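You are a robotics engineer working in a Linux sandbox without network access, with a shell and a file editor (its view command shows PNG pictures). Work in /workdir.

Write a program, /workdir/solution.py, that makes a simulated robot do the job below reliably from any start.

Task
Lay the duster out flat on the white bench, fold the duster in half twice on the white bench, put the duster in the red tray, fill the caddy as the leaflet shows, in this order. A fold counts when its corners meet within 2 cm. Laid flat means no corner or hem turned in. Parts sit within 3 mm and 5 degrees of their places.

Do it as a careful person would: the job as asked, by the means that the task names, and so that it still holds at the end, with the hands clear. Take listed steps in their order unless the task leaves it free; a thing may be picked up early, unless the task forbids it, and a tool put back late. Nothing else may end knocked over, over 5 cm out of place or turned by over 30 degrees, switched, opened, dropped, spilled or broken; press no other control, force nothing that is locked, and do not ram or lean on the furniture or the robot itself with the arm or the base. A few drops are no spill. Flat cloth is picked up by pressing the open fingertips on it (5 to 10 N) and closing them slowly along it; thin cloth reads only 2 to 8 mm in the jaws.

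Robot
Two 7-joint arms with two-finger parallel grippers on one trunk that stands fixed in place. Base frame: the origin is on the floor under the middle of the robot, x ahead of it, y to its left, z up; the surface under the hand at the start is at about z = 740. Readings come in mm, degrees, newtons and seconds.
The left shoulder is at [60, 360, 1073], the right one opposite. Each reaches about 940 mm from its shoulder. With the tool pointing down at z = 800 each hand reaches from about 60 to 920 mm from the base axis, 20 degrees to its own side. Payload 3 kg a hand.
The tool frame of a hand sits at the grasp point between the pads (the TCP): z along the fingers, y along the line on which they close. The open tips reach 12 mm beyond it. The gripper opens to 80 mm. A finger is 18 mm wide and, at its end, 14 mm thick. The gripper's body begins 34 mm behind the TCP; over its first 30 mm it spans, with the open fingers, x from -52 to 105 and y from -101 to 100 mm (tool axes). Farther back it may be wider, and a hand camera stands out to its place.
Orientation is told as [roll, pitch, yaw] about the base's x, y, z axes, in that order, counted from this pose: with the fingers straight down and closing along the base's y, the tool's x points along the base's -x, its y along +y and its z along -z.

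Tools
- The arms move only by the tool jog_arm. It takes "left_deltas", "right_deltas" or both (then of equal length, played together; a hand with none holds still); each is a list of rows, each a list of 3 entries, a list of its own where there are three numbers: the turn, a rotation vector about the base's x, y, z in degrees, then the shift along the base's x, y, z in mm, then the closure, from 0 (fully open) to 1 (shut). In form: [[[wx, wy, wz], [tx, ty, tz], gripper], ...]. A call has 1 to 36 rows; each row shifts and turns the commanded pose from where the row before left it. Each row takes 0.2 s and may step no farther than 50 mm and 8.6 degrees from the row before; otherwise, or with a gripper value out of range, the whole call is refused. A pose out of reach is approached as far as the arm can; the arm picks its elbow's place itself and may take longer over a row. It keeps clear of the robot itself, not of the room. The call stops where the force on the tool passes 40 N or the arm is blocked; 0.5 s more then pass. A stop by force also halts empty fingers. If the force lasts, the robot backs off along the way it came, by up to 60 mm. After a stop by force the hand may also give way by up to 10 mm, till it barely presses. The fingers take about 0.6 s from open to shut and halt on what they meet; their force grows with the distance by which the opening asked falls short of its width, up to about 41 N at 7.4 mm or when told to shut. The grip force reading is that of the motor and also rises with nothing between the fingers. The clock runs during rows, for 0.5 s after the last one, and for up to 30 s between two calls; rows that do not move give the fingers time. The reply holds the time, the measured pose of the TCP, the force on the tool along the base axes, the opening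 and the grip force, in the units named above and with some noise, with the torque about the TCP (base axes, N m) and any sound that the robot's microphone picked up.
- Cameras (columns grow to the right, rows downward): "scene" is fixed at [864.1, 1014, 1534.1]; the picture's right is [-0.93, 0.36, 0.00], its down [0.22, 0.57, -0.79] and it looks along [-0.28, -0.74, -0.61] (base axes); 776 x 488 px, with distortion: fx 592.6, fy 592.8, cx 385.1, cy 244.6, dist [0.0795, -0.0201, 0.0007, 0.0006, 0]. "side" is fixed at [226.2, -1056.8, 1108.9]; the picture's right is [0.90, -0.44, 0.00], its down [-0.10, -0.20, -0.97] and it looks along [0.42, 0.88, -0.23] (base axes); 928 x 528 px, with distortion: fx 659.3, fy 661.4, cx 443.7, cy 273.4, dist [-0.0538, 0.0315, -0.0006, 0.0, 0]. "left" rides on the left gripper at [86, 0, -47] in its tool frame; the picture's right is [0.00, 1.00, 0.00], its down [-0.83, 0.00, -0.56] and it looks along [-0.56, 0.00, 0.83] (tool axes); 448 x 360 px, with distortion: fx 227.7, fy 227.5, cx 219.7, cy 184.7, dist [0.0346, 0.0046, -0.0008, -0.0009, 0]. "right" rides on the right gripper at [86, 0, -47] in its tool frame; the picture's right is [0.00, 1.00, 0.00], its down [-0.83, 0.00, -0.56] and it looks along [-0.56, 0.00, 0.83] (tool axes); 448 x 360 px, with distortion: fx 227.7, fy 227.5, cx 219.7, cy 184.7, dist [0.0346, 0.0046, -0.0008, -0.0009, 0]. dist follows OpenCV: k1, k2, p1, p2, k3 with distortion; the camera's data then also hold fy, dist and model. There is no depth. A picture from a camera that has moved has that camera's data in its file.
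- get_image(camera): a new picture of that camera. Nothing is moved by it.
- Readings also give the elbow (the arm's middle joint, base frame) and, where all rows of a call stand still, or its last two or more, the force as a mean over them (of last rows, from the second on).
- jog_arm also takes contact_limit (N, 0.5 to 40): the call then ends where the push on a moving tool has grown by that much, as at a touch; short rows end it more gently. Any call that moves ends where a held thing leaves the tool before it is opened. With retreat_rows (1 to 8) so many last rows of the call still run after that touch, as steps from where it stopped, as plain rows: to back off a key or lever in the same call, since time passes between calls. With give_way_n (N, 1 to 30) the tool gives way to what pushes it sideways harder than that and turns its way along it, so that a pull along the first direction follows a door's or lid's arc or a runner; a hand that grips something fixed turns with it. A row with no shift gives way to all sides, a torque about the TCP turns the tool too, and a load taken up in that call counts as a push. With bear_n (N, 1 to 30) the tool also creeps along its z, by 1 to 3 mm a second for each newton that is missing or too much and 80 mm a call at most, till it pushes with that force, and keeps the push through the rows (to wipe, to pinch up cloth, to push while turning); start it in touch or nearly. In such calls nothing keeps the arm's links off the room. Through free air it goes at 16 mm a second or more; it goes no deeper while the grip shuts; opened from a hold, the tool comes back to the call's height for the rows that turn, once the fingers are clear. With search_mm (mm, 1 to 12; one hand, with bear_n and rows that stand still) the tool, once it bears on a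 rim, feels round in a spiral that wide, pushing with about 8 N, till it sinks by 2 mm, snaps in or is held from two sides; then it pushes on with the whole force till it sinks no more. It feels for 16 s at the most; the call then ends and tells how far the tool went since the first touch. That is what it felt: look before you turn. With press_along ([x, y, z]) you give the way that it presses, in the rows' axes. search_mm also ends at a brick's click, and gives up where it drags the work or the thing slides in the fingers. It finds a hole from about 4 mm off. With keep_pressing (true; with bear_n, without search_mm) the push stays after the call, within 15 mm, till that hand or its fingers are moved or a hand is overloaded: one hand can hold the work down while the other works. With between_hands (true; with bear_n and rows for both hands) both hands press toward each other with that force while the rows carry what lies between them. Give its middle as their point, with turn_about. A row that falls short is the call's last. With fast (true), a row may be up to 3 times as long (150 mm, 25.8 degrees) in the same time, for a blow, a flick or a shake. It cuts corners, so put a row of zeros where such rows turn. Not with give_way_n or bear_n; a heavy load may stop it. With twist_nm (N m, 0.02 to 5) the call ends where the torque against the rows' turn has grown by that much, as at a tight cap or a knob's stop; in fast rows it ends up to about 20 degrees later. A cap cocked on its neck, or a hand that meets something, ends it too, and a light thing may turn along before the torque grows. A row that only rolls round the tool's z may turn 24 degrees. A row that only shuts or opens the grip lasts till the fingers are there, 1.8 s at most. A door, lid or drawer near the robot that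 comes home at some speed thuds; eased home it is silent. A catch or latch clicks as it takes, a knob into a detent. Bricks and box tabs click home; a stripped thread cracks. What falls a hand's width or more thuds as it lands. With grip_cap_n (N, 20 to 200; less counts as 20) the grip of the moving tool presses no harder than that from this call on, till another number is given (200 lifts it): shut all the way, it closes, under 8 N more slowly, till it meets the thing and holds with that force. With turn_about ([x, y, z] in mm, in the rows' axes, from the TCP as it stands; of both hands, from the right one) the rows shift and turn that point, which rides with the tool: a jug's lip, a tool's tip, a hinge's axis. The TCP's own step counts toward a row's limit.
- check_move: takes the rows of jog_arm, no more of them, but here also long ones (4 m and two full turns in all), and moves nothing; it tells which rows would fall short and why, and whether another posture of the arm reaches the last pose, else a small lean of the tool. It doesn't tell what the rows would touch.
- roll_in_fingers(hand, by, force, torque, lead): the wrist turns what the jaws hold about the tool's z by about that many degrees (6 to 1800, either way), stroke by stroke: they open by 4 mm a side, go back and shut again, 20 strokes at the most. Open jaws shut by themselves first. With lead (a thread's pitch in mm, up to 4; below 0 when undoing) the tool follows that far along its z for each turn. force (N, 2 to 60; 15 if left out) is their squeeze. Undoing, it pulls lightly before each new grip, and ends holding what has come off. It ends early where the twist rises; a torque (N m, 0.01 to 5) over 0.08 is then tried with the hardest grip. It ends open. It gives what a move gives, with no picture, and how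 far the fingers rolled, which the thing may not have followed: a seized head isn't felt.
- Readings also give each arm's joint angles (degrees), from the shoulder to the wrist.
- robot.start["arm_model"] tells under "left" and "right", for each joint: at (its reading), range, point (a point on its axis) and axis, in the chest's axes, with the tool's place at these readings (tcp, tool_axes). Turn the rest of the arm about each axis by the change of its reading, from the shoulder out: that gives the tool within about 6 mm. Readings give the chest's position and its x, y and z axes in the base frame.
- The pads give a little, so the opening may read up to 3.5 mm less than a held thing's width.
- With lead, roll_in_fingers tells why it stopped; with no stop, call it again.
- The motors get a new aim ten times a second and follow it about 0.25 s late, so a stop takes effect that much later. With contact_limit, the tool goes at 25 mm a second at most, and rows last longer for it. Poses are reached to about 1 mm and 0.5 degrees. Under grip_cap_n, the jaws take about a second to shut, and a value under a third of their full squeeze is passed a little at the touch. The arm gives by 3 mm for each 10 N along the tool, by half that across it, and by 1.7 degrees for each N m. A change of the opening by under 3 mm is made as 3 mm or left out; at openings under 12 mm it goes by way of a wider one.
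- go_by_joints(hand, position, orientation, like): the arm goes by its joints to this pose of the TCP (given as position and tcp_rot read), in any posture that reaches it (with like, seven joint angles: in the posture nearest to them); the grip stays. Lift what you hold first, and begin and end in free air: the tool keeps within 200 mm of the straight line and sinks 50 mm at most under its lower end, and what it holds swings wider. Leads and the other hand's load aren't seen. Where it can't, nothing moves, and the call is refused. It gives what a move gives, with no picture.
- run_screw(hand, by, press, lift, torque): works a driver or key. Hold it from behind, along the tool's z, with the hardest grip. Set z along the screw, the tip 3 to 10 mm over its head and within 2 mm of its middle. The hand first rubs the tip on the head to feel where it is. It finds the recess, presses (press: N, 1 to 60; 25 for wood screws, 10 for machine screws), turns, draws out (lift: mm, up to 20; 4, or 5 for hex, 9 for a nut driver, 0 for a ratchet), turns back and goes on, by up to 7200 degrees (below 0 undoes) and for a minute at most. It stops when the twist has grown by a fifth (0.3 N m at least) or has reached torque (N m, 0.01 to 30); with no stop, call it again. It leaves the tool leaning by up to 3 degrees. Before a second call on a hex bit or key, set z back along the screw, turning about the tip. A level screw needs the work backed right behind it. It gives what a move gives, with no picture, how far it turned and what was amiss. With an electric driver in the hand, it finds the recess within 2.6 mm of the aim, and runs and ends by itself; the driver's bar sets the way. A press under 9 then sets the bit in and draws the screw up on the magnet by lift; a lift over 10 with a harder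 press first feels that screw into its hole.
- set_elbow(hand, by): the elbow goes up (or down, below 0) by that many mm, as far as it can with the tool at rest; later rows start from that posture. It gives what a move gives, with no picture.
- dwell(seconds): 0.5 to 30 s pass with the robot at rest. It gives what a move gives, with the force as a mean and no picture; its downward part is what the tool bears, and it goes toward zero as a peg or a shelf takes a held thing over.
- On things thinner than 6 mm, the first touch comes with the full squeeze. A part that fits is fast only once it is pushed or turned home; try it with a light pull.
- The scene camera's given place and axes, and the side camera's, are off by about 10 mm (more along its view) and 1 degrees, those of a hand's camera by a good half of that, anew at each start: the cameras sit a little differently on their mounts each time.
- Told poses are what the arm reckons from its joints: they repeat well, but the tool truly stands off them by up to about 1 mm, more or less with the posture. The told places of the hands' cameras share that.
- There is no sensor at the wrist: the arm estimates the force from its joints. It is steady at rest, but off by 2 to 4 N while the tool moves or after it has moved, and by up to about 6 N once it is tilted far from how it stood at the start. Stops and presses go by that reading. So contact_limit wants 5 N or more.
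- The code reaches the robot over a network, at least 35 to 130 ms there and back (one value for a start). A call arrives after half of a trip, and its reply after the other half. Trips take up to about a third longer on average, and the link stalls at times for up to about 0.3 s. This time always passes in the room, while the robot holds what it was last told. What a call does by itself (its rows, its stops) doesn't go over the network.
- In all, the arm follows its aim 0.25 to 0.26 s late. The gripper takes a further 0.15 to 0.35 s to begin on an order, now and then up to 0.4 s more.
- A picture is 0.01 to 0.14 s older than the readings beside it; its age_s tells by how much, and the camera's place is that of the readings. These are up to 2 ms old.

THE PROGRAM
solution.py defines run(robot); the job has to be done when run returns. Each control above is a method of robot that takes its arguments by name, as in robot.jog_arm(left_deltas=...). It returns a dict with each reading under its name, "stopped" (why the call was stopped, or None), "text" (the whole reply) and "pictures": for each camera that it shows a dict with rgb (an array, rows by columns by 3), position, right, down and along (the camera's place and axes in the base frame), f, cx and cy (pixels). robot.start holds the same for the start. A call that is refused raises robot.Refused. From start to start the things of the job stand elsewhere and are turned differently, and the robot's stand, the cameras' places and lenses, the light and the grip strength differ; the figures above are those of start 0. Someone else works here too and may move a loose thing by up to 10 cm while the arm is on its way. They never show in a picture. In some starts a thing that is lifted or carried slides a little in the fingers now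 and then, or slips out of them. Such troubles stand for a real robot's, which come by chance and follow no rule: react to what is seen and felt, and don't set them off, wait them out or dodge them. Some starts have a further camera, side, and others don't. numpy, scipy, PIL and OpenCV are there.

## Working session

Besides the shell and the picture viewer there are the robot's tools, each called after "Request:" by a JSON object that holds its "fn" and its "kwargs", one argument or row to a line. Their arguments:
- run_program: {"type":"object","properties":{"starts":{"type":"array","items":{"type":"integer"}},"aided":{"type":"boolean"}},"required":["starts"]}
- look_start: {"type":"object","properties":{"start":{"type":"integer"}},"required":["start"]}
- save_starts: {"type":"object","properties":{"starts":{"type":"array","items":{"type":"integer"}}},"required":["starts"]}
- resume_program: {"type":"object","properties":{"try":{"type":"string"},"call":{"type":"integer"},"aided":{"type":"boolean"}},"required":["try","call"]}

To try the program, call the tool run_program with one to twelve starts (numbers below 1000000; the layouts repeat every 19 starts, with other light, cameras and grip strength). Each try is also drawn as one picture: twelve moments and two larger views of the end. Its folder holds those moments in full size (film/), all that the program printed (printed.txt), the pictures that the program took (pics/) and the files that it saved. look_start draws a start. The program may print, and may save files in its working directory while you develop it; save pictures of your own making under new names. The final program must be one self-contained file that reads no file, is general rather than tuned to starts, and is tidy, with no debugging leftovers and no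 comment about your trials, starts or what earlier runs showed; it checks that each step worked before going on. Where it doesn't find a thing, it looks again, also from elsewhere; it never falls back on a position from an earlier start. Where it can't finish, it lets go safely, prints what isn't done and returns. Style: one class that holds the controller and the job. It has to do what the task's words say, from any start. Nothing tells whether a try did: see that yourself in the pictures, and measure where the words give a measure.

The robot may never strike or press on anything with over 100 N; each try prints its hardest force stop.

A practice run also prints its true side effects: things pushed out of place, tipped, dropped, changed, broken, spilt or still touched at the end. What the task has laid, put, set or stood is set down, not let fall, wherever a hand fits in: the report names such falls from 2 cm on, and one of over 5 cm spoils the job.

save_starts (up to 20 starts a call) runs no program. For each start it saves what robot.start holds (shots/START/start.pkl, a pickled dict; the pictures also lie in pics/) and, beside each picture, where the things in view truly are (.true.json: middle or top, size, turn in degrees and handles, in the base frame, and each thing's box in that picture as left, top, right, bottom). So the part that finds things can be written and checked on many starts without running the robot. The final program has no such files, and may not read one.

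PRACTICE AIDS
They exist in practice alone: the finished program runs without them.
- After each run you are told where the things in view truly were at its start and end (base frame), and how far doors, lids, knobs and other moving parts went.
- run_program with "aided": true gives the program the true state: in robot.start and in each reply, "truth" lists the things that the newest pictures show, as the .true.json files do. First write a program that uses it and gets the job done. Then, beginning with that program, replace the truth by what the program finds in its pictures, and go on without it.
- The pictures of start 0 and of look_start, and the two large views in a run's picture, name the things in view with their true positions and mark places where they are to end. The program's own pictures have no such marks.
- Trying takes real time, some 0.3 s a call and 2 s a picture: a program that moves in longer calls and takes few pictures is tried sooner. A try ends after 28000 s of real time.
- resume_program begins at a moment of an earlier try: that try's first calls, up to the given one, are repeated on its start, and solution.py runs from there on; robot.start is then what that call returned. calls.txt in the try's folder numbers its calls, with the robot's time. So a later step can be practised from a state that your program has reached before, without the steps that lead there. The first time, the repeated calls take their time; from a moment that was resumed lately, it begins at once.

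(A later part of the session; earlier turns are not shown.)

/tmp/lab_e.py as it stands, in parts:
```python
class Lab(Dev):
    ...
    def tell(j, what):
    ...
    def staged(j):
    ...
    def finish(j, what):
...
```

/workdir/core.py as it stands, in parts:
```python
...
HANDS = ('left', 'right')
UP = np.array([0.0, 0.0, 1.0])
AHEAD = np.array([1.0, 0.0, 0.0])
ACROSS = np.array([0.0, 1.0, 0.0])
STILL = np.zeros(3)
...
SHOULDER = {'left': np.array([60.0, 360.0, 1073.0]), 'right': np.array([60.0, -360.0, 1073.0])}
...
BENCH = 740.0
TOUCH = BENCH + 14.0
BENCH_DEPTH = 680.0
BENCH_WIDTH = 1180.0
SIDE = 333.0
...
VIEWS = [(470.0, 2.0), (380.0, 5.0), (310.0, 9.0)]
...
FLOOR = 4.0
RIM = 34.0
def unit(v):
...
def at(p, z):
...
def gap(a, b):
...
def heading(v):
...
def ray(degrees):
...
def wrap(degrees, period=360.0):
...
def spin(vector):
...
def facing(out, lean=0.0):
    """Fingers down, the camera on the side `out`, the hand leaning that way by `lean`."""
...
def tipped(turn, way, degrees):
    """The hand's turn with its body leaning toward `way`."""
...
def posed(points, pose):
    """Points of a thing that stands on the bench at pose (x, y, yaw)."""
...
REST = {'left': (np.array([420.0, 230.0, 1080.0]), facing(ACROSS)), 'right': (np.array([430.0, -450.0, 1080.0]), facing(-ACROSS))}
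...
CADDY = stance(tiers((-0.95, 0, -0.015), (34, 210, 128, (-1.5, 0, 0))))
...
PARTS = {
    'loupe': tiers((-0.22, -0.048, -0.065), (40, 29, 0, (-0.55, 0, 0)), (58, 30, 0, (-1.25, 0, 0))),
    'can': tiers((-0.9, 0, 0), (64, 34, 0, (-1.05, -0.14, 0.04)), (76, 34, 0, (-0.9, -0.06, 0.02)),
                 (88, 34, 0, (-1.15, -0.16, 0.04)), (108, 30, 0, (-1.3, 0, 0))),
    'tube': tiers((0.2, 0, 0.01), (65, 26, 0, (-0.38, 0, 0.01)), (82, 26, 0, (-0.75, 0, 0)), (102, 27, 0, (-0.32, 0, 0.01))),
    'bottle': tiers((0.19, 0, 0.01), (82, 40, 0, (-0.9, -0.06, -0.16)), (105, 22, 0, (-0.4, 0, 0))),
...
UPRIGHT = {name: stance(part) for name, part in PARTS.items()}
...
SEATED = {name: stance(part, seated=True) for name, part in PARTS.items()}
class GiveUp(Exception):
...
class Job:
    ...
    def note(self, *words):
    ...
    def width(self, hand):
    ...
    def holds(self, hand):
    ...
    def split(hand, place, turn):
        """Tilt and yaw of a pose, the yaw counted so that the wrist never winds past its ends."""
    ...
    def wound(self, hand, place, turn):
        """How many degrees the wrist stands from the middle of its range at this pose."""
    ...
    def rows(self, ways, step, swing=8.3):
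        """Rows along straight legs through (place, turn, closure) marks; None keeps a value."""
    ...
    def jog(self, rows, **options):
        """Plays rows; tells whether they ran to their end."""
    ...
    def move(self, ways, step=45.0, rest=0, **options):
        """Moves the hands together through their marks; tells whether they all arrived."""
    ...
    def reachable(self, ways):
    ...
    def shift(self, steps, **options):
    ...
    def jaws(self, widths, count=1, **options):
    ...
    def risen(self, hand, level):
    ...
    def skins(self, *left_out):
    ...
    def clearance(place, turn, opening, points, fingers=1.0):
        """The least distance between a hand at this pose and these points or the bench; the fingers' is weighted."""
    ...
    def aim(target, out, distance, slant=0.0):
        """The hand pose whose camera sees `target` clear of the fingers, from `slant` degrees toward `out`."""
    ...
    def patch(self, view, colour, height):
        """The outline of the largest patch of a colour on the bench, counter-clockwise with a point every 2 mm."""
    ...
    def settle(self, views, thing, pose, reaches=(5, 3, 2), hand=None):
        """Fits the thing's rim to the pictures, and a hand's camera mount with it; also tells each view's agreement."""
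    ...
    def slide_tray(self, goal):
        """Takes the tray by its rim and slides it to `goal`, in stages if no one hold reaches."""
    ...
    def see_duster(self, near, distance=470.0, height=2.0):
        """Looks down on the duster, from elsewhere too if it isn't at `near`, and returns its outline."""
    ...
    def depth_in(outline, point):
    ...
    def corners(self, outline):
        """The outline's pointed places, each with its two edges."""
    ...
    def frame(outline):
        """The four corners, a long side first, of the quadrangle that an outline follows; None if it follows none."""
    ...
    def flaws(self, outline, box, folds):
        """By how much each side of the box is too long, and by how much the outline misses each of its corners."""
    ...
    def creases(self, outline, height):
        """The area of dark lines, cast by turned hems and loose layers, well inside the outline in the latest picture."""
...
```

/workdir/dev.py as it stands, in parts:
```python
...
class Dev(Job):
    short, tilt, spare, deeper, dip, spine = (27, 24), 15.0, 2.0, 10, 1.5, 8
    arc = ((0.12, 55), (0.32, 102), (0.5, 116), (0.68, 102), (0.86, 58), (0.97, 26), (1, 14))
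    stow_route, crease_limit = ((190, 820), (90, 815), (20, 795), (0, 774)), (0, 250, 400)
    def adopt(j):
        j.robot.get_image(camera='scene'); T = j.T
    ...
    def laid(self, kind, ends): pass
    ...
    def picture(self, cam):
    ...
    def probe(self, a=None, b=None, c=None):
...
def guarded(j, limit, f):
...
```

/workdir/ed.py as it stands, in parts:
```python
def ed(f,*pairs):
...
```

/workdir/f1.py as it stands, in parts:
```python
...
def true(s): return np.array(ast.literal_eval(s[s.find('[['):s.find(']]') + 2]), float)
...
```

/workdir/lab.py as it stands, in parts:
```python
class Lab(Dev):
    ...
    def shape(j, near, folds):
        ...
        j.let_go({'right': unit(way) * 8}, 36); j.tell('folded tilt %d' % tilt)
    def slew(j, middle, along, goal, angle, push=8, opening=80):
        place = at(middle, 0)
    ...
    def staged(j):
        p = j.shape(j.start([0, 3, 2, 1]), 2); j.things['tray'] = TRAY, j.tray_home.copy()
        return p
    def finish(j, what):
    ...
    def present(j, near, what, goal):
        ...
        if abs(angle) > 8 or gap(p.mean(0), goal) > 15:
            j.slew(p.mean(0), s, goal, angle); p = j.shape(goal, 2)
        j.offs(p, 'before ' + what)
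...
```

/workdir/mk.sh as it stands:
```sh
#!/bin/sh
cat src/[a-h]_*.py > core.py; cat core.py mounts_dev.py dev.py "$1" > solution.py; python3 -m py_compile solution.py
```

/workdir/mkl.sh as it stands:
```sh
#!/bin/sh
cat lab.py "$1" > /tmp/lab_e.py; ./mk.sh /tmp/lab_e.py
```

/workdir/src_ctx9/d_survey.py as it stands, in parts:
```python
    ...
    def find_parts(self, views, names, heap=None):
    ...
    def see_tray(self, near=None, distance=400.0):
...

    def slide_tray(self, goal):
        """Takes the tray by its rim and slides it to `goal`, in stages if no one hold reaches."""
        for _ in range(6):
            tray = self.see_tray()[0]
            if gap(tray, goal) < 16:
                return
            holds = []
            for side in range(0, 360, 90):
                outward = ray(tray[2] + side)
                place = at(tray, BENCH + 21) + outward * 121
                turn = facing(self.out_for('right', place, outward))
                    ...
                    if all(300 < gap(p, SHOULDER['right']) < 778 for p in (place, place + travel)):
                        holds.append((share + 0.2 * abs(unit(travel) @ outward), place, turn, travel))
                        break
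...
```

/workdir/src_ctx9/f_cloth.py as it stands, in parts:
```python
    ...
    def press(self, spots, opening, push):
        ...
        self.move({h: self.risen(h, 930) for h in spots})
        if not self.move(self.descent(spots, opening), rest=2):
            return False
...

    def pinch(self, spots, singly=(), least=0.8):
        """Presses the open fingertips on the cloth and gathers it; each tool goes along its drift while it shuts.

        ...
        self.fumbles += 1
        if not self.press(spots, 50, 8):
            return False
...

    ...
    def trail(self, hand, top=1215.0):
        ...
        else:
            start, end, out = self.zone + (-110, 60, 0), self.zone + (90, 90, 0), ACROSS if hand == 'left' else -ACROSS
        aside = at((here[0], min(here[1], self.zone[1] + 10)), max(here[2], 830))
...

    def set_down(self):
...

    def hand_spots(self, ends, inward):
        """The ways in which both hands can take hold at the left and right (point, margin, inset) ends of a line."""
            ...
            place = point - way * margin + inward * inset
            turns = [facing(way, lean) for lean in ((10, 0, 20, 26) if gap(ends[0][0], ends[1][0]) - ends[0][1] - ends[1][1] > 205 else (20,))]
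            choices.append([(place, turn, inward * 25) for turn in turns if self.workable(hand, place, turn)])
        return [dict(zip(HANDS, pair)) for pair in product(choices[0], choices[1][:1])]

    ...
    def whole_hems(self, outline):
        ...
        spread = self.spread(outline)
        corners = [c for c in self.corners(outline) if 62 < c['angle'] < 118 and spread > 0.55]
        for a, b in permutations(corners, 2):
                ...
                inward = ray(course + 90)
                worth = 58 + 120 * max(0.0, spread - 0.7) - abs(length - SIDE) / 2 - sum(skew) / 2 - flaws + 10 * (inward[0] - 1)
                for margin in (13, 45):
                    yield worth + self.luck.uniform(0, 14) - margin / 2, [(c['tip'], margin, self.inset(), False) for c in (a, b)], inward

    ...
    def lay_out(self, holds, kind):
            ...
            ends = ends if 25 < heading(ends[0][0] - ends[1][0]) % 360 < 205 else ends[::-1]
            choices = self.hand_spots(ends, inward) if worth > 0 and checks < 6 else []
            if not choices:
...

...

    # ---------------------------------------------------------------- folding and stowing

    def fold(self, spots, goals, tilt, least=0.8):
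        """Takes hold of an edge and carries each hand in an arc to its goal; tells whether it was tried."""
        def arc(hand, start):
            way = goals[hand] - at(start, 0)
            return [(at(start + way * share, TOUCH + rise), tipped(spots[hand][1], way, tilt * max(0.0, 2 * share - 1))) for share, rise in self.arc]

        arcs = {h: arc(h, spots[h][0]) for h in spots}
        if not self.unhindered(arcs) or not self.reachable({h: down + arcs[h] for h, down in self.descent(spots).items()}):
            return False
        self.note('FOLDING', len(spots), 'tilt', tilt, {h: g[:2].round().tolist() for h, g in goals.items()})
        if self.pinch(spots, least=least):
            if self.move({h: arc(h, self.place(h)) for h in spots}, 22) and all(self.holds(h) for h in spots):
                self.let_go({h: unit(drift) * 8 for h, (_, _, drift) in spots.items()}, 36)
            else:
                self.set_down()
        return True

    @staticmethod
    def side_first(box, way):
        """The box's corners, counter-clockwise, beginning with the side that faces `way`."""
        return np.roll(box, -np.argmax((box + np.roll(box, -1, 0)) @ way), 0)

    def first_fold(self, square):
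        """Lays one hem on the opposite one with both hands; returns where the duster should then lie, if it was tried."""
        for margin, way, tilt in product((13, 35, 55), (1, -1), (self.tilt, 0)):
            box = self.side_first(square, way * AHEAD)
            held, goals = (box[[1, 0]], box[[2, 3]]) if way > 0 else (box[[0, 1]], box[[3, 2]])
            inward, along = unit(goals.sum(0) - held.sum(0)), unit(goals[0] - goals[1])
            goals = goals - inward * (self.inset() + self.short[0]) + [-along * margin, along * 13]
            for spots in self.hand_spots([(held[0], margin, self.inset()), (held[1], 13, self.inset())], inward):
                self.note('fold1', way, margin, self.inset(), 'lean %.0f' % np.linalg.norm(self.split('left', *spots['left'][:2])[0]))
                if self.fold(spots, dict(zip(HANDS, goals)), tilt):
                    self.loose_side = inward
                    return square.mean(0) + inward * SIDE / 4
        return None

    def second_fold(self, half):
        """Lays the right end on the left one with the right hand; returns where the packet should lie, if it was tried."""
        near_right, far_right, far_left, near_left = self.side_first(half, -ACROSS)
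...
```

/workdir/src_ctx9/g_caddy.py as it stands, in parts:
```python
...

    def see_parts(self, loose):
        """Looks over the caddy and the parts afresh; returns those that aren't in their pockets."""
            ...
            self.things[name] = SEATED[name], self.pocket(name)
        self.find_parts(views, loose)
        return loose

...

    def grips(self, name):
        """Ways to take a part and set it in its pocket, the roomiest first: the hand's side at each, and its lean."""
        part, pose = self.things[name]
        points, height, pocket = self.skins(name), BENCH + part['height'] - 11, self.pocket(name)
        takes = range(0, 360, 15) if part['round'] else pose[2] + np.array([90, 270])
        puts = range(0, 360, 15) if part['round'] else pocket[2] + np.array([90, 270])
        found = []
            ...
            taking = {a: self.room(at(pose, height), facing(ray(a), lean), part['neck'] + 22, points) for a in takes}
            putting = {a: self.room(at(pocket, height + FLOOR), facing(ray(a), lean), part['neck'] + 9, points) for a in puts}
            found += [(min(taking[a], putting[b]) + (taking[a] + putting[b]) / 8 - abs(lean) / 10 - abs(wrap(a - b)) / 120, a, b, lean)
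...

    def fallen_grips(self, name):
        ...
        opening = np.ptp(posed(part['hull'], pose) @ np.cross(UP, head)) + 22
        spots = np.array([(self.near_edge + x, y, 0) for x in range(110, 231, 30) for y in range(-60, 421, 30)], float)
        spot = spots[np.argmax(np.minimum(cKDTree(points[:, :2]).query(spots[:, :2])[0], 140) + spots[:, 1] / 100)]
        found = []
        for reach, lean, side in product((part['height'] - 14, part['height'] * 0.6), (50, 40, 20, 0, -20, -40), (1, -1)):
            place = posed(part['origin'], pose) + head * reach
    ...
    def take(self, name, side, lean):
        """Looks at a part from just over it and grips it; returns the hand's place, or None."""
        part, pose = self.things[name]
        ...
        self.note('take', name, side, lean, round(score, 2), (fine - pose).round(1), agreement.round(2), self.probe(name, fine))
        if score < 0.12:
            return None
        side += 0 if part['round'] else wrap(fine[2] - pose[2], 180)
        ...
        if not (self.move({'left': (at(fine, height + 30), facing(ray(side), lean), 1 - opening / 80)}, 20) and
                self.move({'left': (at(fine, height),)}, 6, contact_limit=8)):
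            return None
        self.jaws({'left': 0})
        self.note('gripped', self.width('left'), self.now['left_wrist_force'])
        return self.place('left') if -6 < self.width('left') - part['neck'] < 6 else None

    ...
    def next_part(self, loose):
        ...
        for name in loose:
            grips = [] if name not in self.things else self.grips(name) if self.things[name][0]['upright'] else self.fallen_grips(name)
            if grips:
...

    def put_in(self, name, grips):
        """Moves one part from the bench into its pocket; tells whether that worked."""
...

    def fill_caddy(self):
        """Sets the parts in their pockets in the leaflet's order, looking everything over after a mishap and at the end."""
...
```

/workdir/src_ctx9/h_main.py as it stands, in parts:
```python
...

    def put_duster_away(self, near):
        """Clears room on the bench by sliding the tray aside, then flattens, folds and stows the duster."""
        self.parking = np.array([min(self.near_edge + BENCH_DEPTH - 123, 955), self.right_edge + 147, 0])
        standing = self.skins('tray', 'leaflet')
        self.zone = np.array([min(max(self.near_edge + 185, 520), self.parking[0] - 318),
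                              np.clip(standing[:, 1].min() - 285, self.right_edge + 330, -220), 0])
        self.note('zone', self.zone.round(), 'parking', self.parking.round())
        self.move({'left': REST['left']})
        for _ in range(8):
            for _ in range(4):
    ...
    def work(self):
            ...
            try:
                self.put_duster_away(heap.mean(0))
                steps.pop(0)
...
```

```bash
cd /workdir && cat truth.py | head -30; cat t16.py | head -60; python3 - <<'EOF'
import json,glob
for s in range(19):
    T={}
    for f in glob.glob('shots/%d/pics/*.true.json'%s):
        d=json.load(open(f)); d=d if isinstance(d,list) else d.get('things',d)
        for t in d: T[t['name']+('_top' if 'top' in t else '')]=t
    B=T['white bench_top']['top']
    P=sorted([(round(t['centre'][1]),round(t['centre'][0]),k.split()[-1]) for k,t in T.items() if 'centre' in t and k not in('duster','red tray','white bench','leaflet') and t['centre'][2]>745 and abs(t['centre'][1]-B[1])<590])
    print(s,B[:2],P[:3])
EOF
```

```text
import json,glob,pickle
def truth(i):
    T={}
    for f in sorted(glob.glob(f'shots/{i}/pics/*.true.json')):
        for t in json.load(open(f))['things']:
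            k=t['name']+('_top' if 'top' in t else '')
            T.setdefault(k,t)
    return T
if __name__=='__main__':
  for i in range(19):
    T=truth(i); s=pickle.load(open(f'shots/{i}/start.pkl','rb'))
    print(i,'bench',T['white bench_top']['top'],T['white bench_top']['yaw'],'tray',T['red tray']['centre'][:2],T['red tray']['yaw'],'caddy',T['cleaning caddy']['centre'][:2],T['cleaning caddy']['yaw'],'leaf',T['leaflet']['centre'][:2],T['leaflet']['yaw'],'dust',T['duster']['centre'],T['duster']['lies_open'], 'chest',s['chest position'])
    print('     ',{k.split()[-1]:[int(x) for x in v['centre'][:2]] for k,v in T.items() if k.split()[-1] in 'bottle tube can loupe block pot brush'.split()}, s['left_position'],s['right_position'])
import pickle, glob, sys, numpy as np, traceback
exec(open('solution.py').read())
st = pickle.load(open('shots/0/start.pkl','rb'))
class Fake:
    Refused = ValueError
    def __init__(s): s.start = dict(st); s.now = dict(st); s.now['stopped']=None; s.now['text']=''
    def check_move(s, **k): return {'text': 'ok'}
    def get_image(s, **k): return {}
    def jog_arm(s, **k):
        n = dict(s.now)
        for h in HANDS:
            for w, t, g in k.get(h + '_deltas', []):
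                assert np.linalg.norm(t) <= 50.01 and np.linalg.norm(w) <= 8.61 and 0 <= g <= 1, (w, t, g)
                n[h+'_position'] = (np.array(n[h+'_position']) + t).tolist()
                R = spin(w) @ Rotation.from_euler('xyz', n[h+'_tcp_rot'], degrees=True).as_matrix()
                n[h+'_tcp_rot'] = Rotation.from_matrix(R).as_euler('xyz', degrees=True).tolist()
                n[h+'_grip_width'] = max(s.w, 80 * (1 - g))
        s.now = n; return n
def load(p):
    out = []
    with open(p, 'rb') as f:
        while True:
            try: out.append(pickle.load(f))
            except EOFError: return out
for d in sys.argv[1:]:
    vs = [v for v in load('runs/' + d + '/views.pkl') if v['camera'] == 'right'][9:]
    F = Fake(); F.w = 2.1; j = Exp(F)
    logs = []
    j.note = lambda *a: logs.append(a) if a else None
    T = vs[0]['truth']; j.T.update(T); B = T['white bench_top']['top']; j.near_edge, j.right_edge = B[0] - 340, B[1] - 590
    j.things['tray'] = TRAY, np.array([min(j.near_edge + 557, 955), j.right_edge + 147, 0]); j.things['caddy'] = CADDY, j.true('caddy')
    j.parking = j.things['tray'][1].copy()
    j.zone = np.array([min(max(j.near_edge + 185, 520), min(j.near_edge + 557, 955) - 318), -220, 0])
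    j.slide_tray = lambda g: None
    for v in vs:
        j.mount['right'] = v['mount']; j.view = j.toned(v); j.T.update(v['truth'])
        o = j.patch(j.view, j.yellow, 2.0)
        if o is None: continue
        j.see_duster = lambda *a: o
        j.vary(); j.fumbles = 0; F.w = 2.1
        try:
            j.open_up(o); j.fumbles = 0
            s = j.tidy(STILL, 0)[1]
            if s is not None: j.first_fold(s); B = j.before
            if 0.45 < j.spread(o) < 0.53 and hasattr(j, 'before'):
                s = j.tidy(STILL, 1)[1]; F.w = 4.5
                if s is not None: j.second_fold(s)
            if 0.22 < j.spread(o) < 0.28 and hasattr(j, 'before'):
                s = j.tidy(STILL, 2)[1]
                if s is not None: j.stow(s)
        except Exception: traceback.print_exc()
    print(d, ' '.join((a[1] if a[0]=='DO' else a[0]) for a in logs if a[0] in ('DO','draw_out','fold1','fold2','nudge','smooth','TAUT','draw_in','STOWED')))
0 [648.0, 50.0] [(218, 448, 'pot'), (270, 621, 'caddy'), (326, 419, 'tube')]
1 [698.0, -50.0] [(74, 422, 'can'), (87, 587, 'block'), (269, 615, 'caddy')]
2 [648.0, -50.0] [(39, 479, 'bottle'), (150, 435, 'can'), (150, 627, 'caddy')]
3 [698.0, -50.0] [(-21, 428, 'loupe'), (63, 573, 'brush'), (202, 450, 'bottle')]
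4 [648.0, 50.0] [(133, 536, 'brush'), (247, 401, 'block'), (296, 615, 'caddy')]
5 [748.0, -50.0] [(74, 516, 'loupe'), (133, 539, 'brush'), (179, 704, 'caddy')]
6 [698.0, 0.0] [(113, 507, 'pot'), (149, 408, 'loupe'), (231, 570, 'can')]
7 [648.0, -50.0] [(66, 427, 'block'), (70, 493, 'pot'), (104, 332, 'can')]
8 [748.0, 50.0] [(111, 537, 'tube'), (255, 531, 'loupe'), (270, 729, 'caddy')]
9 [598.0, -50.0] [(53, 388, 'pot'), (171, 528, 'caddy'), (209, 351, 'bottle')]
10 [748.0, -50.0] [(51, 424, 'bottle'), (56, 708, 'brush'), (71, 640, 'pot')]
11 [698.0, 0.0] [(60, 462, 'tube'), (178, 485, 'bottle'), (214, 684, 'block')]
12 [698.0, 50.0] [(186, 551, 'loupe'), (233, 424, 'brush'), (288, 542, 'can')]
13 [698.0, 0.0] [(83, 527, 'block'), (117, 603, 'can'), (269, 507, 'brush')]
14 [698.0, 50.0] [(139, 653, 'brush'), (145, 523, 'can'), (192, 440, 'pot')]
15 [698.0, -50.0] [(105, 456, 'tube'), (122, 634, 'bottle'), (201, 403, 'pot')]
16 [698.0, 0.0] [(216, 584, 'caddy'), (228, 465, 'brush'), (303, 454, 'tube')]
17 [598.0, -50.0] [(4, 295, 'bottle'), (51, 524, 'can'), (80, 417, 'brush')]
18 [748.0, -50.0] [(61, 484, 'pot'), (128, 551, 'loupe'), (141, 451, 'brush')]
```

```bash
cd /workdir && cp -r src src_ctx12
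python3 - <<'EOF'
import re
s = open('src/f_cloth.py').read()
head = s[:s.index("    # ---------------------------------------------------------------- folding and stowing")]
tail = '''    # ---------------------------------------------------------------- folding and stowing

    @staticmethod
    def side_first(box, way):
        """The box's corners, counter-clockwise, beginning with the side that faces `way`."""
        return np.roll(box, -np.argmax((box + np.roll(box, -1, 0)) @ way), 0)

    @staticmethod
    def shear(box):
        """By how much the box's first diagonal is longer than its second."""
        return gap(box[0], box[2]) - gap(box[1], box[3])

    def square_up(self, box):
        """Draws the shorter diagonal of the flat duster longer with a fingertip on each of its ends."""
        ends = sorted(box[1::2] if self.shear(box) > 0 else box[::2], key=lambda corner: -corner[1])
        way = unit(ends[0] - ends[1])
        spots = {h: (end - way * side * 32, facing(ACROSS * side, 6), way * side) for h, end, side in zip(HANDS, ends, (1, -1))}
        self.note('square_up', round(self.shear(box)), self.stretch)
        if all(self.workable(h, *spots[h][:2], 0) for h in HANDS) and self.reachable(self.descent(spots, 0)):
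            if self.press(spots, 0, 6):
                self.shift({h: out * (abs(self.shear(box)) * self.stretch + 3) for h, (_, _, out) in spots.items()}, step=3, rest=1)
            self.shift({h: 60 * UP for h in HANDS})

    def slew(self, box, goal, angle):
        """Presses the open fingertips on the folded duster's middle and slides it, all layers as one, to `goal`, turned by `angle`."""
        middle, course = box.mean(0), heading(box[1] - box[0]) + 90
        turn = min((facing(ray(course + a)) for a in (0, 180)),
                   key=lambda turn: max(self.wound('right', middle, turn), self.wound('right', goal, spin(angle * UP) @ turn)))
        self.note('slew', middle.round(), goal.round(), round(angle))
        if self.press({'right': (middle, turn, STILL)}, 80, 8):
            self.jog(self.rows({'right': (at(goal, self.place('right')[2]), spin(angle * UP) @ turn)}, 8, 6)[0])
        self.shift({'right': 70 * UP})

    def fold(self, box, folds):
        """Lays the far edge on the near one with both hands; tells whether that was tried."""
        far_right, far_left, near_left, near_right = self.side_first(box, AHEAD)
        inward, along = unit(near_left + near_right - far_left - far_right), unit(near_left - near_right)
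        inset, push, least = self.inset() + self.deeper * folds, 8 + self.harder * folds, (0.8, self.thick)[folds]
        back = inward * (inset + self.short[folds]) - along * self.sidestep * self.shear(self.side_first(box, AHEAD)) * (not folds)
        goals = {'left': near_left - back - along * 13 - inward * -self.twist, 'right': near_right - back + along * 13 - inward * self.twist}

        def arc(hand, start, turn):
            way = goals[hand] - at(start, 0)
            return [(at(start + way * share, TOUCH + rise), tipped(turn, way, self.tilt * min(1.0, max(0.0, 2 * share - 1)))) for share, rise in self.arc]

        for spots in self.hand_spots([(far_left, 13, inset), (far_right, 13, inset)], inward, self.leans[folds]):
            arcs = {h: arc(h, *spots[h][:2]) for h in HANDS}
            if not self.unhindered(arcs) or not self.reachable({h: down + arcs[h] for h, down in self.descent(spots).items()}):
                continue
            self.note('FOLDING', folds, 'inset', inset, 'push', push, 'lean %.0f' % np.linalg.norm(self.split('left', *spots['left'][:2])[0]), self.variant())
            if self.pinch(spots, least=least, push=push):
                self.laid('pinched', None)
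                if self.move({h: arc(h, self.place(h), spots[h][1]) for h in HANDS}, 22) and all(self.holds(h) for h in HANDS):
                    self.laid('placed', None)
                    self.let_go({h: inward * 8 for h in HANDS}, 36)
                else:
                    self.set_down()
            return True
        return False

    def examine(self, near, folds, level=0.0):
        """Looks at the duster; returns its outline and, if that is about right for so many folds, its corners and their dents."""
        distance, height = VIEWS[folds]
        outline = self.see_duster(near, distance, height + level)
        box = self.frame(outline)
        if box is None:
            return outline, None, None
        sides, dents = self.flaws(outline, box, folds)
        self.note('sheet', box[:, :2].round().astype(int).tolist(), 'folds', folds, sides.round(), dents.round(1), 'shear', round(self.shear(box)), 'creases', self.creases(outline, height + level))
        return (outline, None, None) if np.abs(sides).max() > 26 or dents.max() > 32 else (outline, box, dents)

    def neat(self, outline, box, folds, level=0.0):
        """Whether the duster, as just seen, lies well with so many folds."""
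        sides, dents = self.flaws(outline, box, folds)
        return np.abs(sides).max() < 11 and dents.max() < self.dent_limit[folds] and self.creases(outline, VIEWS[folds][1] + level) < self.crease_limit[folds]

    def smooth_corners(self, box, corners, dents):
        for k in corners:
            self.smooth(box[k], unit(box[k] - box[k - 1]) + unit(box[k] - box[k - 3]), dents[k])

    def tidy(self, near, folds):
        """Looks at the duster and smooths it; returns its outline and, if it lies well with so many folds, its corners."""
        outline, box, dents = self.examine(near, folds)
        for rounds in range(1 if folds else 3):
            if box is None:
                break
            rough = np.argsort(box @ (AHEAD - ACROSS * (folds - 1)))[:3 - folds] if folds else np.flatnonzero(dents > 6 + 3 * rounds)
            if len(rough) and rounds < 2:
                self.smooth_corners(box, rough, dents)
            elif abs(self.shear(box)) > self.shear_limit:
                self.square_up(box)
            else:
                break
            outline, box, dents = self.examine(box.mean(0), folds)
        return outline, box if box is not None and self.neat(outline, box, folds) else None

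    def fold_twice(self, outline, box):
        """Folds the flat duster twice, checking each fold; returns its last outline and, if all went well, its corners."""
        for folds in (0, 1):
            if folds:
                crease = self.side_first(box, AHEAD)
                self.slew(box, self.zone + SIDE / 4 * ACROSS, wrap(-heading(crease[1] - crease[0])))
                outline, box, _ = self.examine(self.zone + SIDE / 4 * ACROSS, 1)
            while box is not None and self.fumbles < 4 and self.fold(box, folds):
                self.draws, self.widest = 0, 0.0
                if not self.fumbles:
                    break
                outline, box, _ = self.examine(box.mean(0), folds)
            else:
                return outline, None
            outline, box = self.tidy(box.mean(0) - SIDE / 4 * AHEAD, folds + 1)
            if box is None:
                break
        return outline, box

    def fold_duster(self, near):
        """Works the duster open and folds it, over and over, until it lies well folded; returns its corners."""
        self.draws, self.widest, self.last_hold = 0, 0.0, None
        while self.moves_left:
            self.moves_left -= 1
            outline, box = self.tidy(near, 0)
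            if box is not None:
                outline, box = self.fold_twice(outline, box)
            if box is not None:
                return box
            near = self.open_up(outline)
        raise GiveUp('the duster could not be laid flat and folded')

    def draw_in(self, packet):
        """Draws the packet by its closed corner over the tray's corner and into the tray."""
        tip = packet[np.argmax(packet @ (AHEAD - ACROSS))]
        outward = unit(tip - packet.mean(0))
        place = tip - outward * (20 + self.bite) + 2 * UP
        turn = facing(self.out_for('right', place, outward))
        self.note('draw_in', tip.round(), self.stow_route)
        if self.pinch({'right': (place, turn, -outward * 25)}, push=12):
            tray = self.things['tray'][1]
            way, here = ray(tray[2] - 45), self.place('right')
            end, turn = at(tray, 0) + way * 72, spin(wrap(heading(way) - heading(outward)) * UP) @ turn
            self.move({'right': [(at(here + outward * 25, self.stow_route[0][1]),)] + [(at(end - way * back, z), turn) for back, z in self.stow_route]}, 20)
            self.let_go({'right': way * 8}, 36)

    def stow(self, packet):
        """Brings the tray and the packet corner to corner and lays the packet in it; tells whether it lies there well folded."""
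        spot = np.array([self.zone[0] + 160, self.parking[1], 0])
        start = spot + (150 + SIDE / 4) * (ACROSS - AHEAD)
        self.slew(packet, start, wrap(-heading(packet[1] - packet[0]), 90))
        self.slide_tray(spot)
        self.laid('staged', start)
        for _ in range(4):
            packet = self.examine(start, 2)[1]
            if packet is None:
                return False
            self.draw_in(packet)
            if not self.fumbles:
                outline, packet, _ = self.examine(spot, 2, FLOOR)
                return packet is not None and np.abs(outline - at(self.things['tray'][1], 0)).max() < 116 and self.neat(outline, packet, 2, FLOOR)
        return False
'''
open('src/f_cloth.py', 'w').write(head + tail)
from ed import ed
ed('f_cloth.py',
"def pinch(self, spots, singly=(), least=0.8):", "def pinch(self, spots, singly=(), least=0.8, push=8):",
"if not self.press(spots, 50, 8):", "if not self.press(spots, 50, push):",
"def hand_spots(self, ends, inward):", "def hand_spots(self, ends, inward, leans):",
"turns = [facing(way, lean) for lean in ((10, 0, 20, 26) if gap(ends[0][0], ends[1][0]) - ends[0][1] - ends[1][1] > 205 else (20,))]\n            choices.append([(place, turn, inward * 25) for turn in turns if self.workable(hand, place, turn)])",
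"choices.append([(place, facing(way, lean), inward * 25) for lean in leans if self.workable(hand, place, facing(way, lean))])",
"            choices = self.hand_spots(ends, inward) if worth > 0 and checks < 6 else []",
"            leans = (10, 0, 20, 26) if gap(ends[0][0], ends[1][0]) - ends[0][1] - ends[1][1] > 205 else (20,)\n            choices = self.hand_spots(ends, inward, leans) if worth > 0 and checks < 6 else []",
"        if not self.move(self.descent(spots, opening), rest=2):", "        if not self.move(self.descent(spots, opening), rest=2):",
"if 62 < c['angle'] < 118 and spread > 0.55]", "if 62 < c['angle'] < 118 and spread > 0.44]",
"[(c['tip'], margin, self.inset(), False) for c in (a, b)], inward", "[(c['tip'], margin) + ((self.inset(), False) if spread > 0.55 else self.undo) for c in (a, b)], inward",
"worth = 58 + 120 * max(0.0, spread - 0.7) - abs(length - SIDE) / 2 - sum(skew) / 2 - flaws + 10 * (inward[0] - 1)",
"worth = 58 + 120 * max(0.0, spread - 0.7) - abs(length - SIDE) / 2 - sum(skew) / 2 - flaws + (10 if spread > 0.55 else 90) * (inward[0] - 1)",
"self.zone + (-110, 60, 0), self.zone + (90, 90, 0), ACROSS", "self.zone + (-110, 60, 0), self.zone + (90, 90, 0), ACROSS",
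)
EOF
cat ed.py
```

```text
def ed(f,*pairs):
    f='/workdir/src/'+f if not f.startswith('/') else f
    s=open(f).read()
    for a,b in zip(pairs[::2],pairs[1::2]):
        assert s.count(a)==1,(s.count(a),a)
        s=s.replace(a,b)
    open(f,'w').write(s)
```

```bash
cd /workdir && python3 - <<'EOF'
from ed import ed
ed('f_cloth.py',
"""        for rounds in range(1 if folds else 3):
            if box is None:
                break""",
"""        for rounds in range(1 if folds else 3):
            if box is None or (folds and self.fumbles):
                break""",
"""                outline, box, _ = self.examine(box.mean(0), folds)
            else:""",
"""                outline, box = self.tidy(box.mean(0), folds)
            else:""")
ed('g_caddy.py',
"def see_parts(self, loose):", "def see_parts(self, loose, heap=None):",
"        self.find_parts(views, loose)\n", "        self.find_parts(views, loose, heap)\n",
'''    def grips(self, name):
        """Ways to take a part and set it in its pocket, the roomiest first: the hand's side at each, and its lean."""
        part, pose = self.things[name]
        points, height, pocket = self.skins(name), BENCH + part['height'] - 11, self.pocket(name)
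''', '''    def free_spot(self, name):
        """The roomiest place for a part on the bench, well to the left of where the duster is worked on."""
        spots = np.array([(self.near_edge + x, y, 0) for x in range(70, 281, 30) for y in np.arange(self.zone[1] + 320, self.right_edge + BENCH_WIDTH - 70, 30)])
        spots = spots[[330 < gap(spot, SHOULDER['left']) < 680 for spot in spots]]
        room = cKDTree(self.skins(name)[:, :2]).query(spots[:, :2])[0]
        return spots[np.argmax(np.minimum(room, 130) - np.linalg.norm(spots[:, :2] - self.things[name][1][:2], axis=1) / 50)]

    def grips(self, name, goal):
        """Ways to take a part and set it down at `goal`, the roomiest first: the hand's side at each, and its lean."""
        part, pose = self.things[name]
        points, height = self.skins(name), BENCH + part['height'] - 11
''',
"else pocket[2] + np.array([90, 270])", "else goal[2] + np.array([90, 270])",
"self.room(at(pocket, height + FLOOR)", "self.room(at(goal, height + FLOOR)",
'''        spots = np.array([(self.near_edge + x, y, 0) for x in range(110, 231, 30) for y in range(-60, 421, 30)], float)
        spot = spots[np.argmax(np.minimum(cKDTree(points[:, :2]).query(spots[:, :2])[0], 140) + spots[:, 1] / 100)]
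        found = []
''', '''        spot, found = self.free_spot(name), []
''',
"self.grips(name) if self.things", "self.grips(name, self.pocket(name)) if self.things",
)
s = open('src/g_caddy.py').read()
a, b = s.index("    def put_in(self, name, grips):"), s.index("    def fill_caddy(self):")
s = s[:a] + '''    def fetch(self, name, grips, goal):
        """Takes a part by the first of these grips that the arm can make and holds it over `goal`; returns that grip, or None."""
        pose, hold = self.things[name][1], PARTS[name]['height'] - 11
        level = max(self.headroom(name, pose, goal) + hold, BENCH + hold + RIM + 30, 885)
        for _, take, put, lean in grips[:60:5]:
            if self.reachable({'left': [(at(pose, 910), facing(ray(take), lean)), (at(pose, BENCH + hold),), (at(pose, level),),
                                        (at(goal, level), facing(ray(put), lean)), (at(goal, BENCH + hold),)]}):
                break
        else:
            return None
        if not self.take(name, take, lean):
            self.jaws({'left': min(80, max(self.width('left'), PARTS[name]['neck'] + 22))})
            self.move({'left': self.risen('left', 900)}, 20)
            return None
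        if self.move({'left': [self.risen('left', level), (at(goal, level), facing(ray(put), lean))]}, 30, rest=1):
            return take, put, lean
        self.stand(name, self.things[name][1], take, lean)
        return None

    def stand(self, name, spot, side, lean):
        """Sets the held part down on the bench and lets it go."""
        hold = PARTS[name]['height'] - 11
        if self.holds('left'):
            level = max(self.headroom(name, self.place('left'), spot) + hold, BENCH + hold + RIM + 30)
            self.move({'left': [self.risen('left', level), (at(spot, level), facing(ray(side), lean)), (at(spot, BENCH + hold + 16),)]}, 30)
            self.move({'left': (at(spot, BENCH + hold - 3),)}, 3, contact_limit=6)
        self.release(name)

    def set_aside(self, name):
        """Moves a part to a free spot; tells whether that worked."""
        spot = self.free_spot(name)
        grip = self.fetch(name, self.grips(name, spot), spot)
        self.note('ASIDE', name, spot.round(), grip)
        if grip is None:
            return False
        self.stand(name, spot, *grip[1:])
        self.things[name] = UPRIGHT[name], spot
        return True

    def clear_zone(self, heap):
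        """Sets aside the parts that stand where the duster and the hands need room."""
        for _ in range(10):
            edges = {name: posed(thing['skin'], pose)[:, 1].min() for name, (thing, pose) in self.things.items() if name in PARTS}
            close = sorted((name for name in edges if edges[name] < self.zone[1] + 280), key=lambda name: edges[name] + 100 * self.misses[name])
            if not close:
                return
            if not self.things[close[0]][0]['upright']:
                self.stand_up(self.fallen_grips(close[0]))
            elif self.set_aside(close[0]):
                continue
            self.misses[close[0]] += 1
            self.see_parts(list(PARTS), heap)

    def put_in(self, name, grips):
        """Moves one part from the bench into its pocket; tells whether that worked."""
        grip = self.fetch(name, grips, self.pocket(name))
        if grip is None:
            return False
        (take, put, lean), caddy = grip, self.things['caddy'][1]
        fine, agreement = self.settle([self.picture('left')], CADDY, caddy, (6, 3, 2))
        self.note('caddy', put, (fine - caddy).round(1), agreement.round(2), self.probe('caddy', fine), self.probe('pocket', name, fine))
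        if agreement[0] > 0.4:
            self.things['caddy'] = CADDY, fine
            if self.seat(name, put + fine[2] - caddy[2], lean):
                self.release(name)
                self.things[name] = SEATED[name], self.pocket(name)
                return True
        self.stand(name, self.things[name][1], take, lean)
        return False

''' + s[b:]
open('src/g_caddy.py', 'w').write(s)
ed('g_caddy.py',
'''"""Looks at a part from just over it and grips it; returns the hand's place, or None."""''', '''"""Looks at a part from just over it and grips it; tells whether that worked."""''',
"        if score < 0.12:\n            return None", "        if score < 0.12:\n            return False",
"6, contact_limit=8)):\n            return None", "6, contact_limit=8)):\n            return False",
"return self.place('left') if -6 < self.width('left') - part['neck'] < 6 else None", "return abs(self.width('left') - part['neck']) < 6")
ed('h_main.py',
'''    def put_duster_away(self, near):
        """Clears room on the bench by sliding the tray aside, then flattens, folds and stows the duster."""
        self.parking = np.array([min(self.near_edge + BENCH_DEPTH - 123, 955), self.right_edge + 147, 0])
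        standing = self.skins('tray', 'leaflet')
        self.zone = np.array([min(max(self.near_edge + 185, 520), self.parking[0] - 318),
                              np.clip(standing[:, 1].min() - 285, self.right_edge + 330, -220), 0])
        self.note('zone', self.zone.round(), 'parking', self.parking.round())
        self.move({'left': REST['left']})
''', '''    def plan_bench(self):
        """Chooses where the tray waits, and the zone in which both hands reach all over the flat duster."""
        self.parking = np.array([min(self.near_edge + BENCH_DEPTH - 123, 955), self.right_edge + 147, 0])
        x = min(max(self.near_edge + 185, 520), self.parking[0] - 318)
        in_reach = SHOULDER['left'][1] - math.sqrt(776 ** 2 - (x + SIDE / 2 - 4 - SHOULDER['left'][0]) ** 2) - SIDE / 2 - 23
        self.zone = np.array([x, max(min(self.skins('tray', 'leaflet')[:, 1].min() - 285, -220), self.right_edge + 330, in_reach), 0])
        self.note('zone', self.zone.round(), 'parking', self.parking.round())

    def put_duster_away(self, heap):
        """Clears room on the bench, then flattens, folds and stows the duster."""
        self.plan_bench()
        self.move({'right': REST['right']})
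        self.clear_zone(heap)
        self.move({'left': [self.risen('left', 950), REST['left']]})
        near = heap.mean(0)
''',
"self.put_duster_away(heap.mean(0))", "self.put_duster_away(heap)")
ed('d_survey.py',
'''    def slide_tray(self, goal):
        """Takes the tray by its rim and slides it to `goal`, in stages if no one hold reaches."""
        for _ in range(6):
            tray = self.see_tray()[0]
            if gap(tray, goal) < 16:
                return
            holds = []
''', '''    def slide_tray(self, goal):
        """Takes the tray by its rim, away from the duster, and slides it to `goal`, in stages if no one hold reaches."""
        for _ in range(6):
            tray, view = self.see_tray()
            if gap(tray, goal) < 16:
                return
            holds, duster = [], self.patch(view, self.yellow, 14.0)
''',
"holds.append((share + 0.2 * abs(unit(travel) @ outward), place, turn, travel))",
"crowded = 0 if duster is None else max(0.0, self.depth_in(duster, place) + 30) / 12\n                        holds.append((share + 0.2 * abs(unit(travel) @ outward) - crowded, place, turn, travel))",
"place = at(tray, BENCH + 21) + outward * 121", "place = at(tray, BENCH + 23) + outward * 121")
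EOF
python3 - <<'EOF'
s=open('/workdir/dev.py').read()
a=s.index("    short, tilt, spare"); b=s.index("    def adopt(j):")
s=s[:a]+'''    short, tilt, spare, deeper, harder, thick, twist, sidestep, stretch, shear_limit = (25, 25), 15.0, 2.0, 7, 4, 3.0, 0.0, 0.0, 0.3, 8
    arc = ((0.12, 55), (0.32, 102), (0.5, 116), (0.68, 102), (0.86, 58), (0.97, 26), (1, 14))
    leans, undo = ((10, 6, 0, 20), (6, 10, 0, 20)), (34, False)
    stow_route, crease_limit, dent_limit = ((260, 830), (120, 830), (35, 798), (0, 774)), (9999, 250, 400), (13, 5.6, 8)
    def variant(j): return ''
'''+s[b:]
open('/workdir/dev.py','w').write(s)
EOF
cat > e24.py <<'EOF'

def go(j):
    p = j.staged()
    j.slide_tray(j.parking)
    old = j.laid
    def laid(kind, start):
        if kind == 'staged':
            for out, slant, dist in ((135, 45, 150), (135, 62, 130)):
                corner = start + 75 * (ACROSS - AHEAD)
                pose = j.aim(at(corner, BENCH + 10), ray(out), dist, slant)
                way = {'left': [j.risen('left', 900), (at(pose[0], 900), pose[1], 0.0), (pose[0],)]}
                ok = j.reachable(way); j.note('view', ok, round(j.clearance(*pose, 80, j.skins())))
                if ok and j.clearance(*pose, 80, j.skins()) > 10:
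                    j.move({'right': [j.risen('right', 950), REST['right']]}); j.move(way, rest=1); j.picture('left')
    j.laid = laid
    j.note('STOWED', j.stow(p)); j.tell('stowed')
    j.slide_tray(j.tray_home); j.finish('home')
def run(robot):
    j = Lab(robot)
    guarded(j, 900, lambda: go(j))
EOF
./mkl.sh e24.py
```

```text
(no output)
```

Request:
{"fn": "resume_program", "kwargs": {
  "try": "035_start71",
  "call": 201,
  "aided": true
}}

```text
start 71: the program ran to its end; ended at 386 s after 17 calls; force stops 0; side effects: kit tray was pushed out of place; picture: runs/045_start71/film.png
truly, at the start (base frame, mm): duster middle [607.0, -3.0, 762.0], its own corners [[516.0, 66.0, 750.0], [580.0, -25.0, 741.0], [570.0, -127.0, 741.0], [670.0, 80.0, 741.0]], 26% lying open; white bench top [698.0, 50.0, 740.0], turned -90.0 degrees; red tray top [548.0, -275.0, 744.0], turned -90.0 degrees; cleaning caddy middle [620.0, 453.0, 757.0], turned 106.0 degrees; alcohol bottle middle [478.0, 473.0, 792.0], turned 65.0 degrees; swab tube middle [490.0, 606.0, 791.0], turned 148.0 degrees; contact cleaner can middle [523.0, 144.0, 794.0], turned -116.0 degrees; inspection loupe middle [450.0, 317.0, 769.0], turned 26.0 degrees; abrasive block middle [518.0, 225.0, 772.0], turned 93.0 degrees; grease pot middle [440.0, 192.0, 770.0], turned -119.0 degrees; terminal brush middle [653.0, 139.0, 781.0], turned -38.0 degrees; leaflet middle [835.0, 369.0, 873.0], turned -92.0 degrees; red tray middle [548.0, -275.0, 752.0], turned -90.0 degrees
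truly, at the end (base frame, mm): duster middle [545.0, -53.0, 745.0], its own corners [[468.0, 24.0, 741.0], [471.0, 8.0, 758.0], [466.0, 33.0, 749.0], [465.0, 18.0, 742.0]], 26% lying open; white bench top [698.0, 50.0, 740.0], turned -90.0 degrees; red tray top [914.0, -390.0, 744.0], turned -91.0 degrees; cleaning caddy middle [620.0, 453.0, 757.0], turned 106.0 degrees; alcohol bottle middle [478.0, 473.0, 792.0], turned 65.0 degrees; swab tube middle [490.0, 606.0, 791.0], turned 148.0 degrees; contact cleaner can middle [523.0, 144.0, 794.0], turned -116.0 degrees; inspection loupe middle [450.0, 317.0, 769.0], turned 26.0 degrees; abrasive block middle [518.0, 225.0, 772.0], turned 93.0 degrees; grease pot middle [440.0, 192.0, 770.0], turned -119.0 degrees; terminal brush middle [653.0, 139.0, 781.0], turned -38.0 degrees; red tray middle [914.0, -390.0, 752.0], turned -91.0 degrees
```

```bash
cd /workdir && tail -22 runs/045_start71/log.txt | cut -c1-200
```

```text
[  4 366.1|  18] right joints [25.0, 33.0, 1.0, 84.0, 10.0, 85.0, 24.0]
[  6 367.2|  22] TRUE [[468, 24, 741], [471, 8, 758], [466, 33, 749], [465, 18, 742]] top 765.0 open 0.26
[  6 367.2|  22] sheet [[464, 31], [467, -142], [633, -135], [633, 31]] [9. 1. 1. 4.] [ 4.9  2.2  3.3 12.4] 215
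[  8 369.5|  28] see_tray [ 547. -275.] [244. 243.] 89
[  8 369.5|  28] tray [ 547.9 -276.1   -0.8] err [ 0.9 -1.1  0.2]
[ 17 386.1|  60] see_tray [ 913. -391.] [244. 248.] 89
[ 17 386.1|  60] tray [ 9.152e+02 -3.905e+02 -7.000e-01] err [ 1.2 -0.5  0.3]
[ 17 386.1|  60] CRASH Traceback (most recent call last):
  File "solution.py", line 1605, in guarded
    try: f()
         ~^^
  File "solution.py", line 1818, in <lambda>
    guarded(j, 900, lambda: go(j))
                            ~~^^^
  File "solution.py", line 1814, in go
    j.note('STOWED', j.stow(p)); j.tell('stowed')
                     ~~~~~~^^^
  File "solution.py", line 1224, in stow
    self.slew(packet, start, wrap(-heading(packet[1] - packet[0]), 90))
    ~~~~~~~~~^^^^^^^^^^^^^^^^^^^^^^^^^^^^^^^^^^^^^^^^^^^^^^^^^^^^^^^^^^
TypeError: Lab.slew() missing 1 required positional argument: 'angle'
```

```bash
cd /workdir && sed -i 's/def slew(j/def slew0(j/; s/j\.slew(p\.mean/j.slew0(p.mean/' lab.py && python3 - <<'EOF'
s=open('e24.py').read()
s=s.replace("    p = j.staged()\n    j.slide_tray(j.parking)\n","    p = j.shape(j.start([0, 3, 2, 1]), 2)\n")
open('e24.py','w').write(s)
EOF
./mkl.sh e24.py
```

```text
(no output)
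```

Request:
{"fn": "resume_program", "kwargs": {
  "try": "045_start71",
  "call": 17,
  "aided": true
}}

```text
start 71: the program ran to its end; ended at 105 s after 57 calls; force stops 0; side effects: none; picture: runs/046_start71/film.png
truly, at the start (base frame, mm): duster middle [607.0, -3.0, 762.0], its own corners [[516.0, 66.0, 750.0], [580.0, -25.0, 741.0], [570.0, -127.0, 741.0], [670.0, 80.0, 741.0]], 26% lying open; white bench top [698.0, 50.0, 740.0], turned -90.0 degrees; red tray top [548.0, -275.0, 744.0], turned -90.0 degrees; cleaning caddy middle [620.0, 453.0, 757.0], turned 106.0 degrees; alcohol bottle middle [478.0, 473.0, 792.0], turned 65.0 degrees; swab tube middle [490.0, 606.0, 791.0], turned 148.0 degrees; contact cleaner can middle [523.0, 144.0, 794.0], turned -116.0 degrees; inspection loupe middle [450.0, 317.0, 769.0], turned 26.0 degrees; abrasive block middle [518.0, 225.0, 772.0], turned 93.0 degrees; grease pot middle [440.0, 192.0, 770.0], turned -119.0 degrees; terminal brush middle [653.0, 139.0, 781.0], turned -38.0 degrees; leaflet middle [835.0, 369.0, 873.0], turned -92.0 degrees; red tray middle [548.0, -275.0, 752.0], turned -90.0 degrees
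truly, at the end (base frame, mm): duster middle [441.0, -107.0, 759.0], its own corners [[406.0, -19.0, 769.0], [388.0, -115.0, 742.0], [419.0, -181.0, 741.0], [505.0, -41.0, 741.0]], 21% lying open; white bench top [698.0, 50.0, 740.0], turned -90.0 degrees; red tray top [547.0, -275.0, 744.0], turned -75.0 degrees; cleaning caddy middle [620.0, 453.0, 757.0], turned 106.0 degrees; alcohol bottle middle [478.0, 473.0, 792.0], turned 65.0 degrees; swab tube middle [490.0, 606.0, 791.0], turned 148.0 degrees; contact cleaner can middle [523.0, 144.0, 794.0], turned -116.0 degrees; inspection loupe middle [450.0, 317.0, 769.0], turned 26.0 degrees; abrasive block middle [518.0, 225.0, 772.0], turned 93.0 degrees; grease pot middle [440.0, 192.0, 770.0], turned -119.0 degrees; terminal brush middle [653.0, 139.0, 781.0], turned -38.0 degrees; red tray middle [547.0, -275.0, 752.0], turned -75.0 degrees
```

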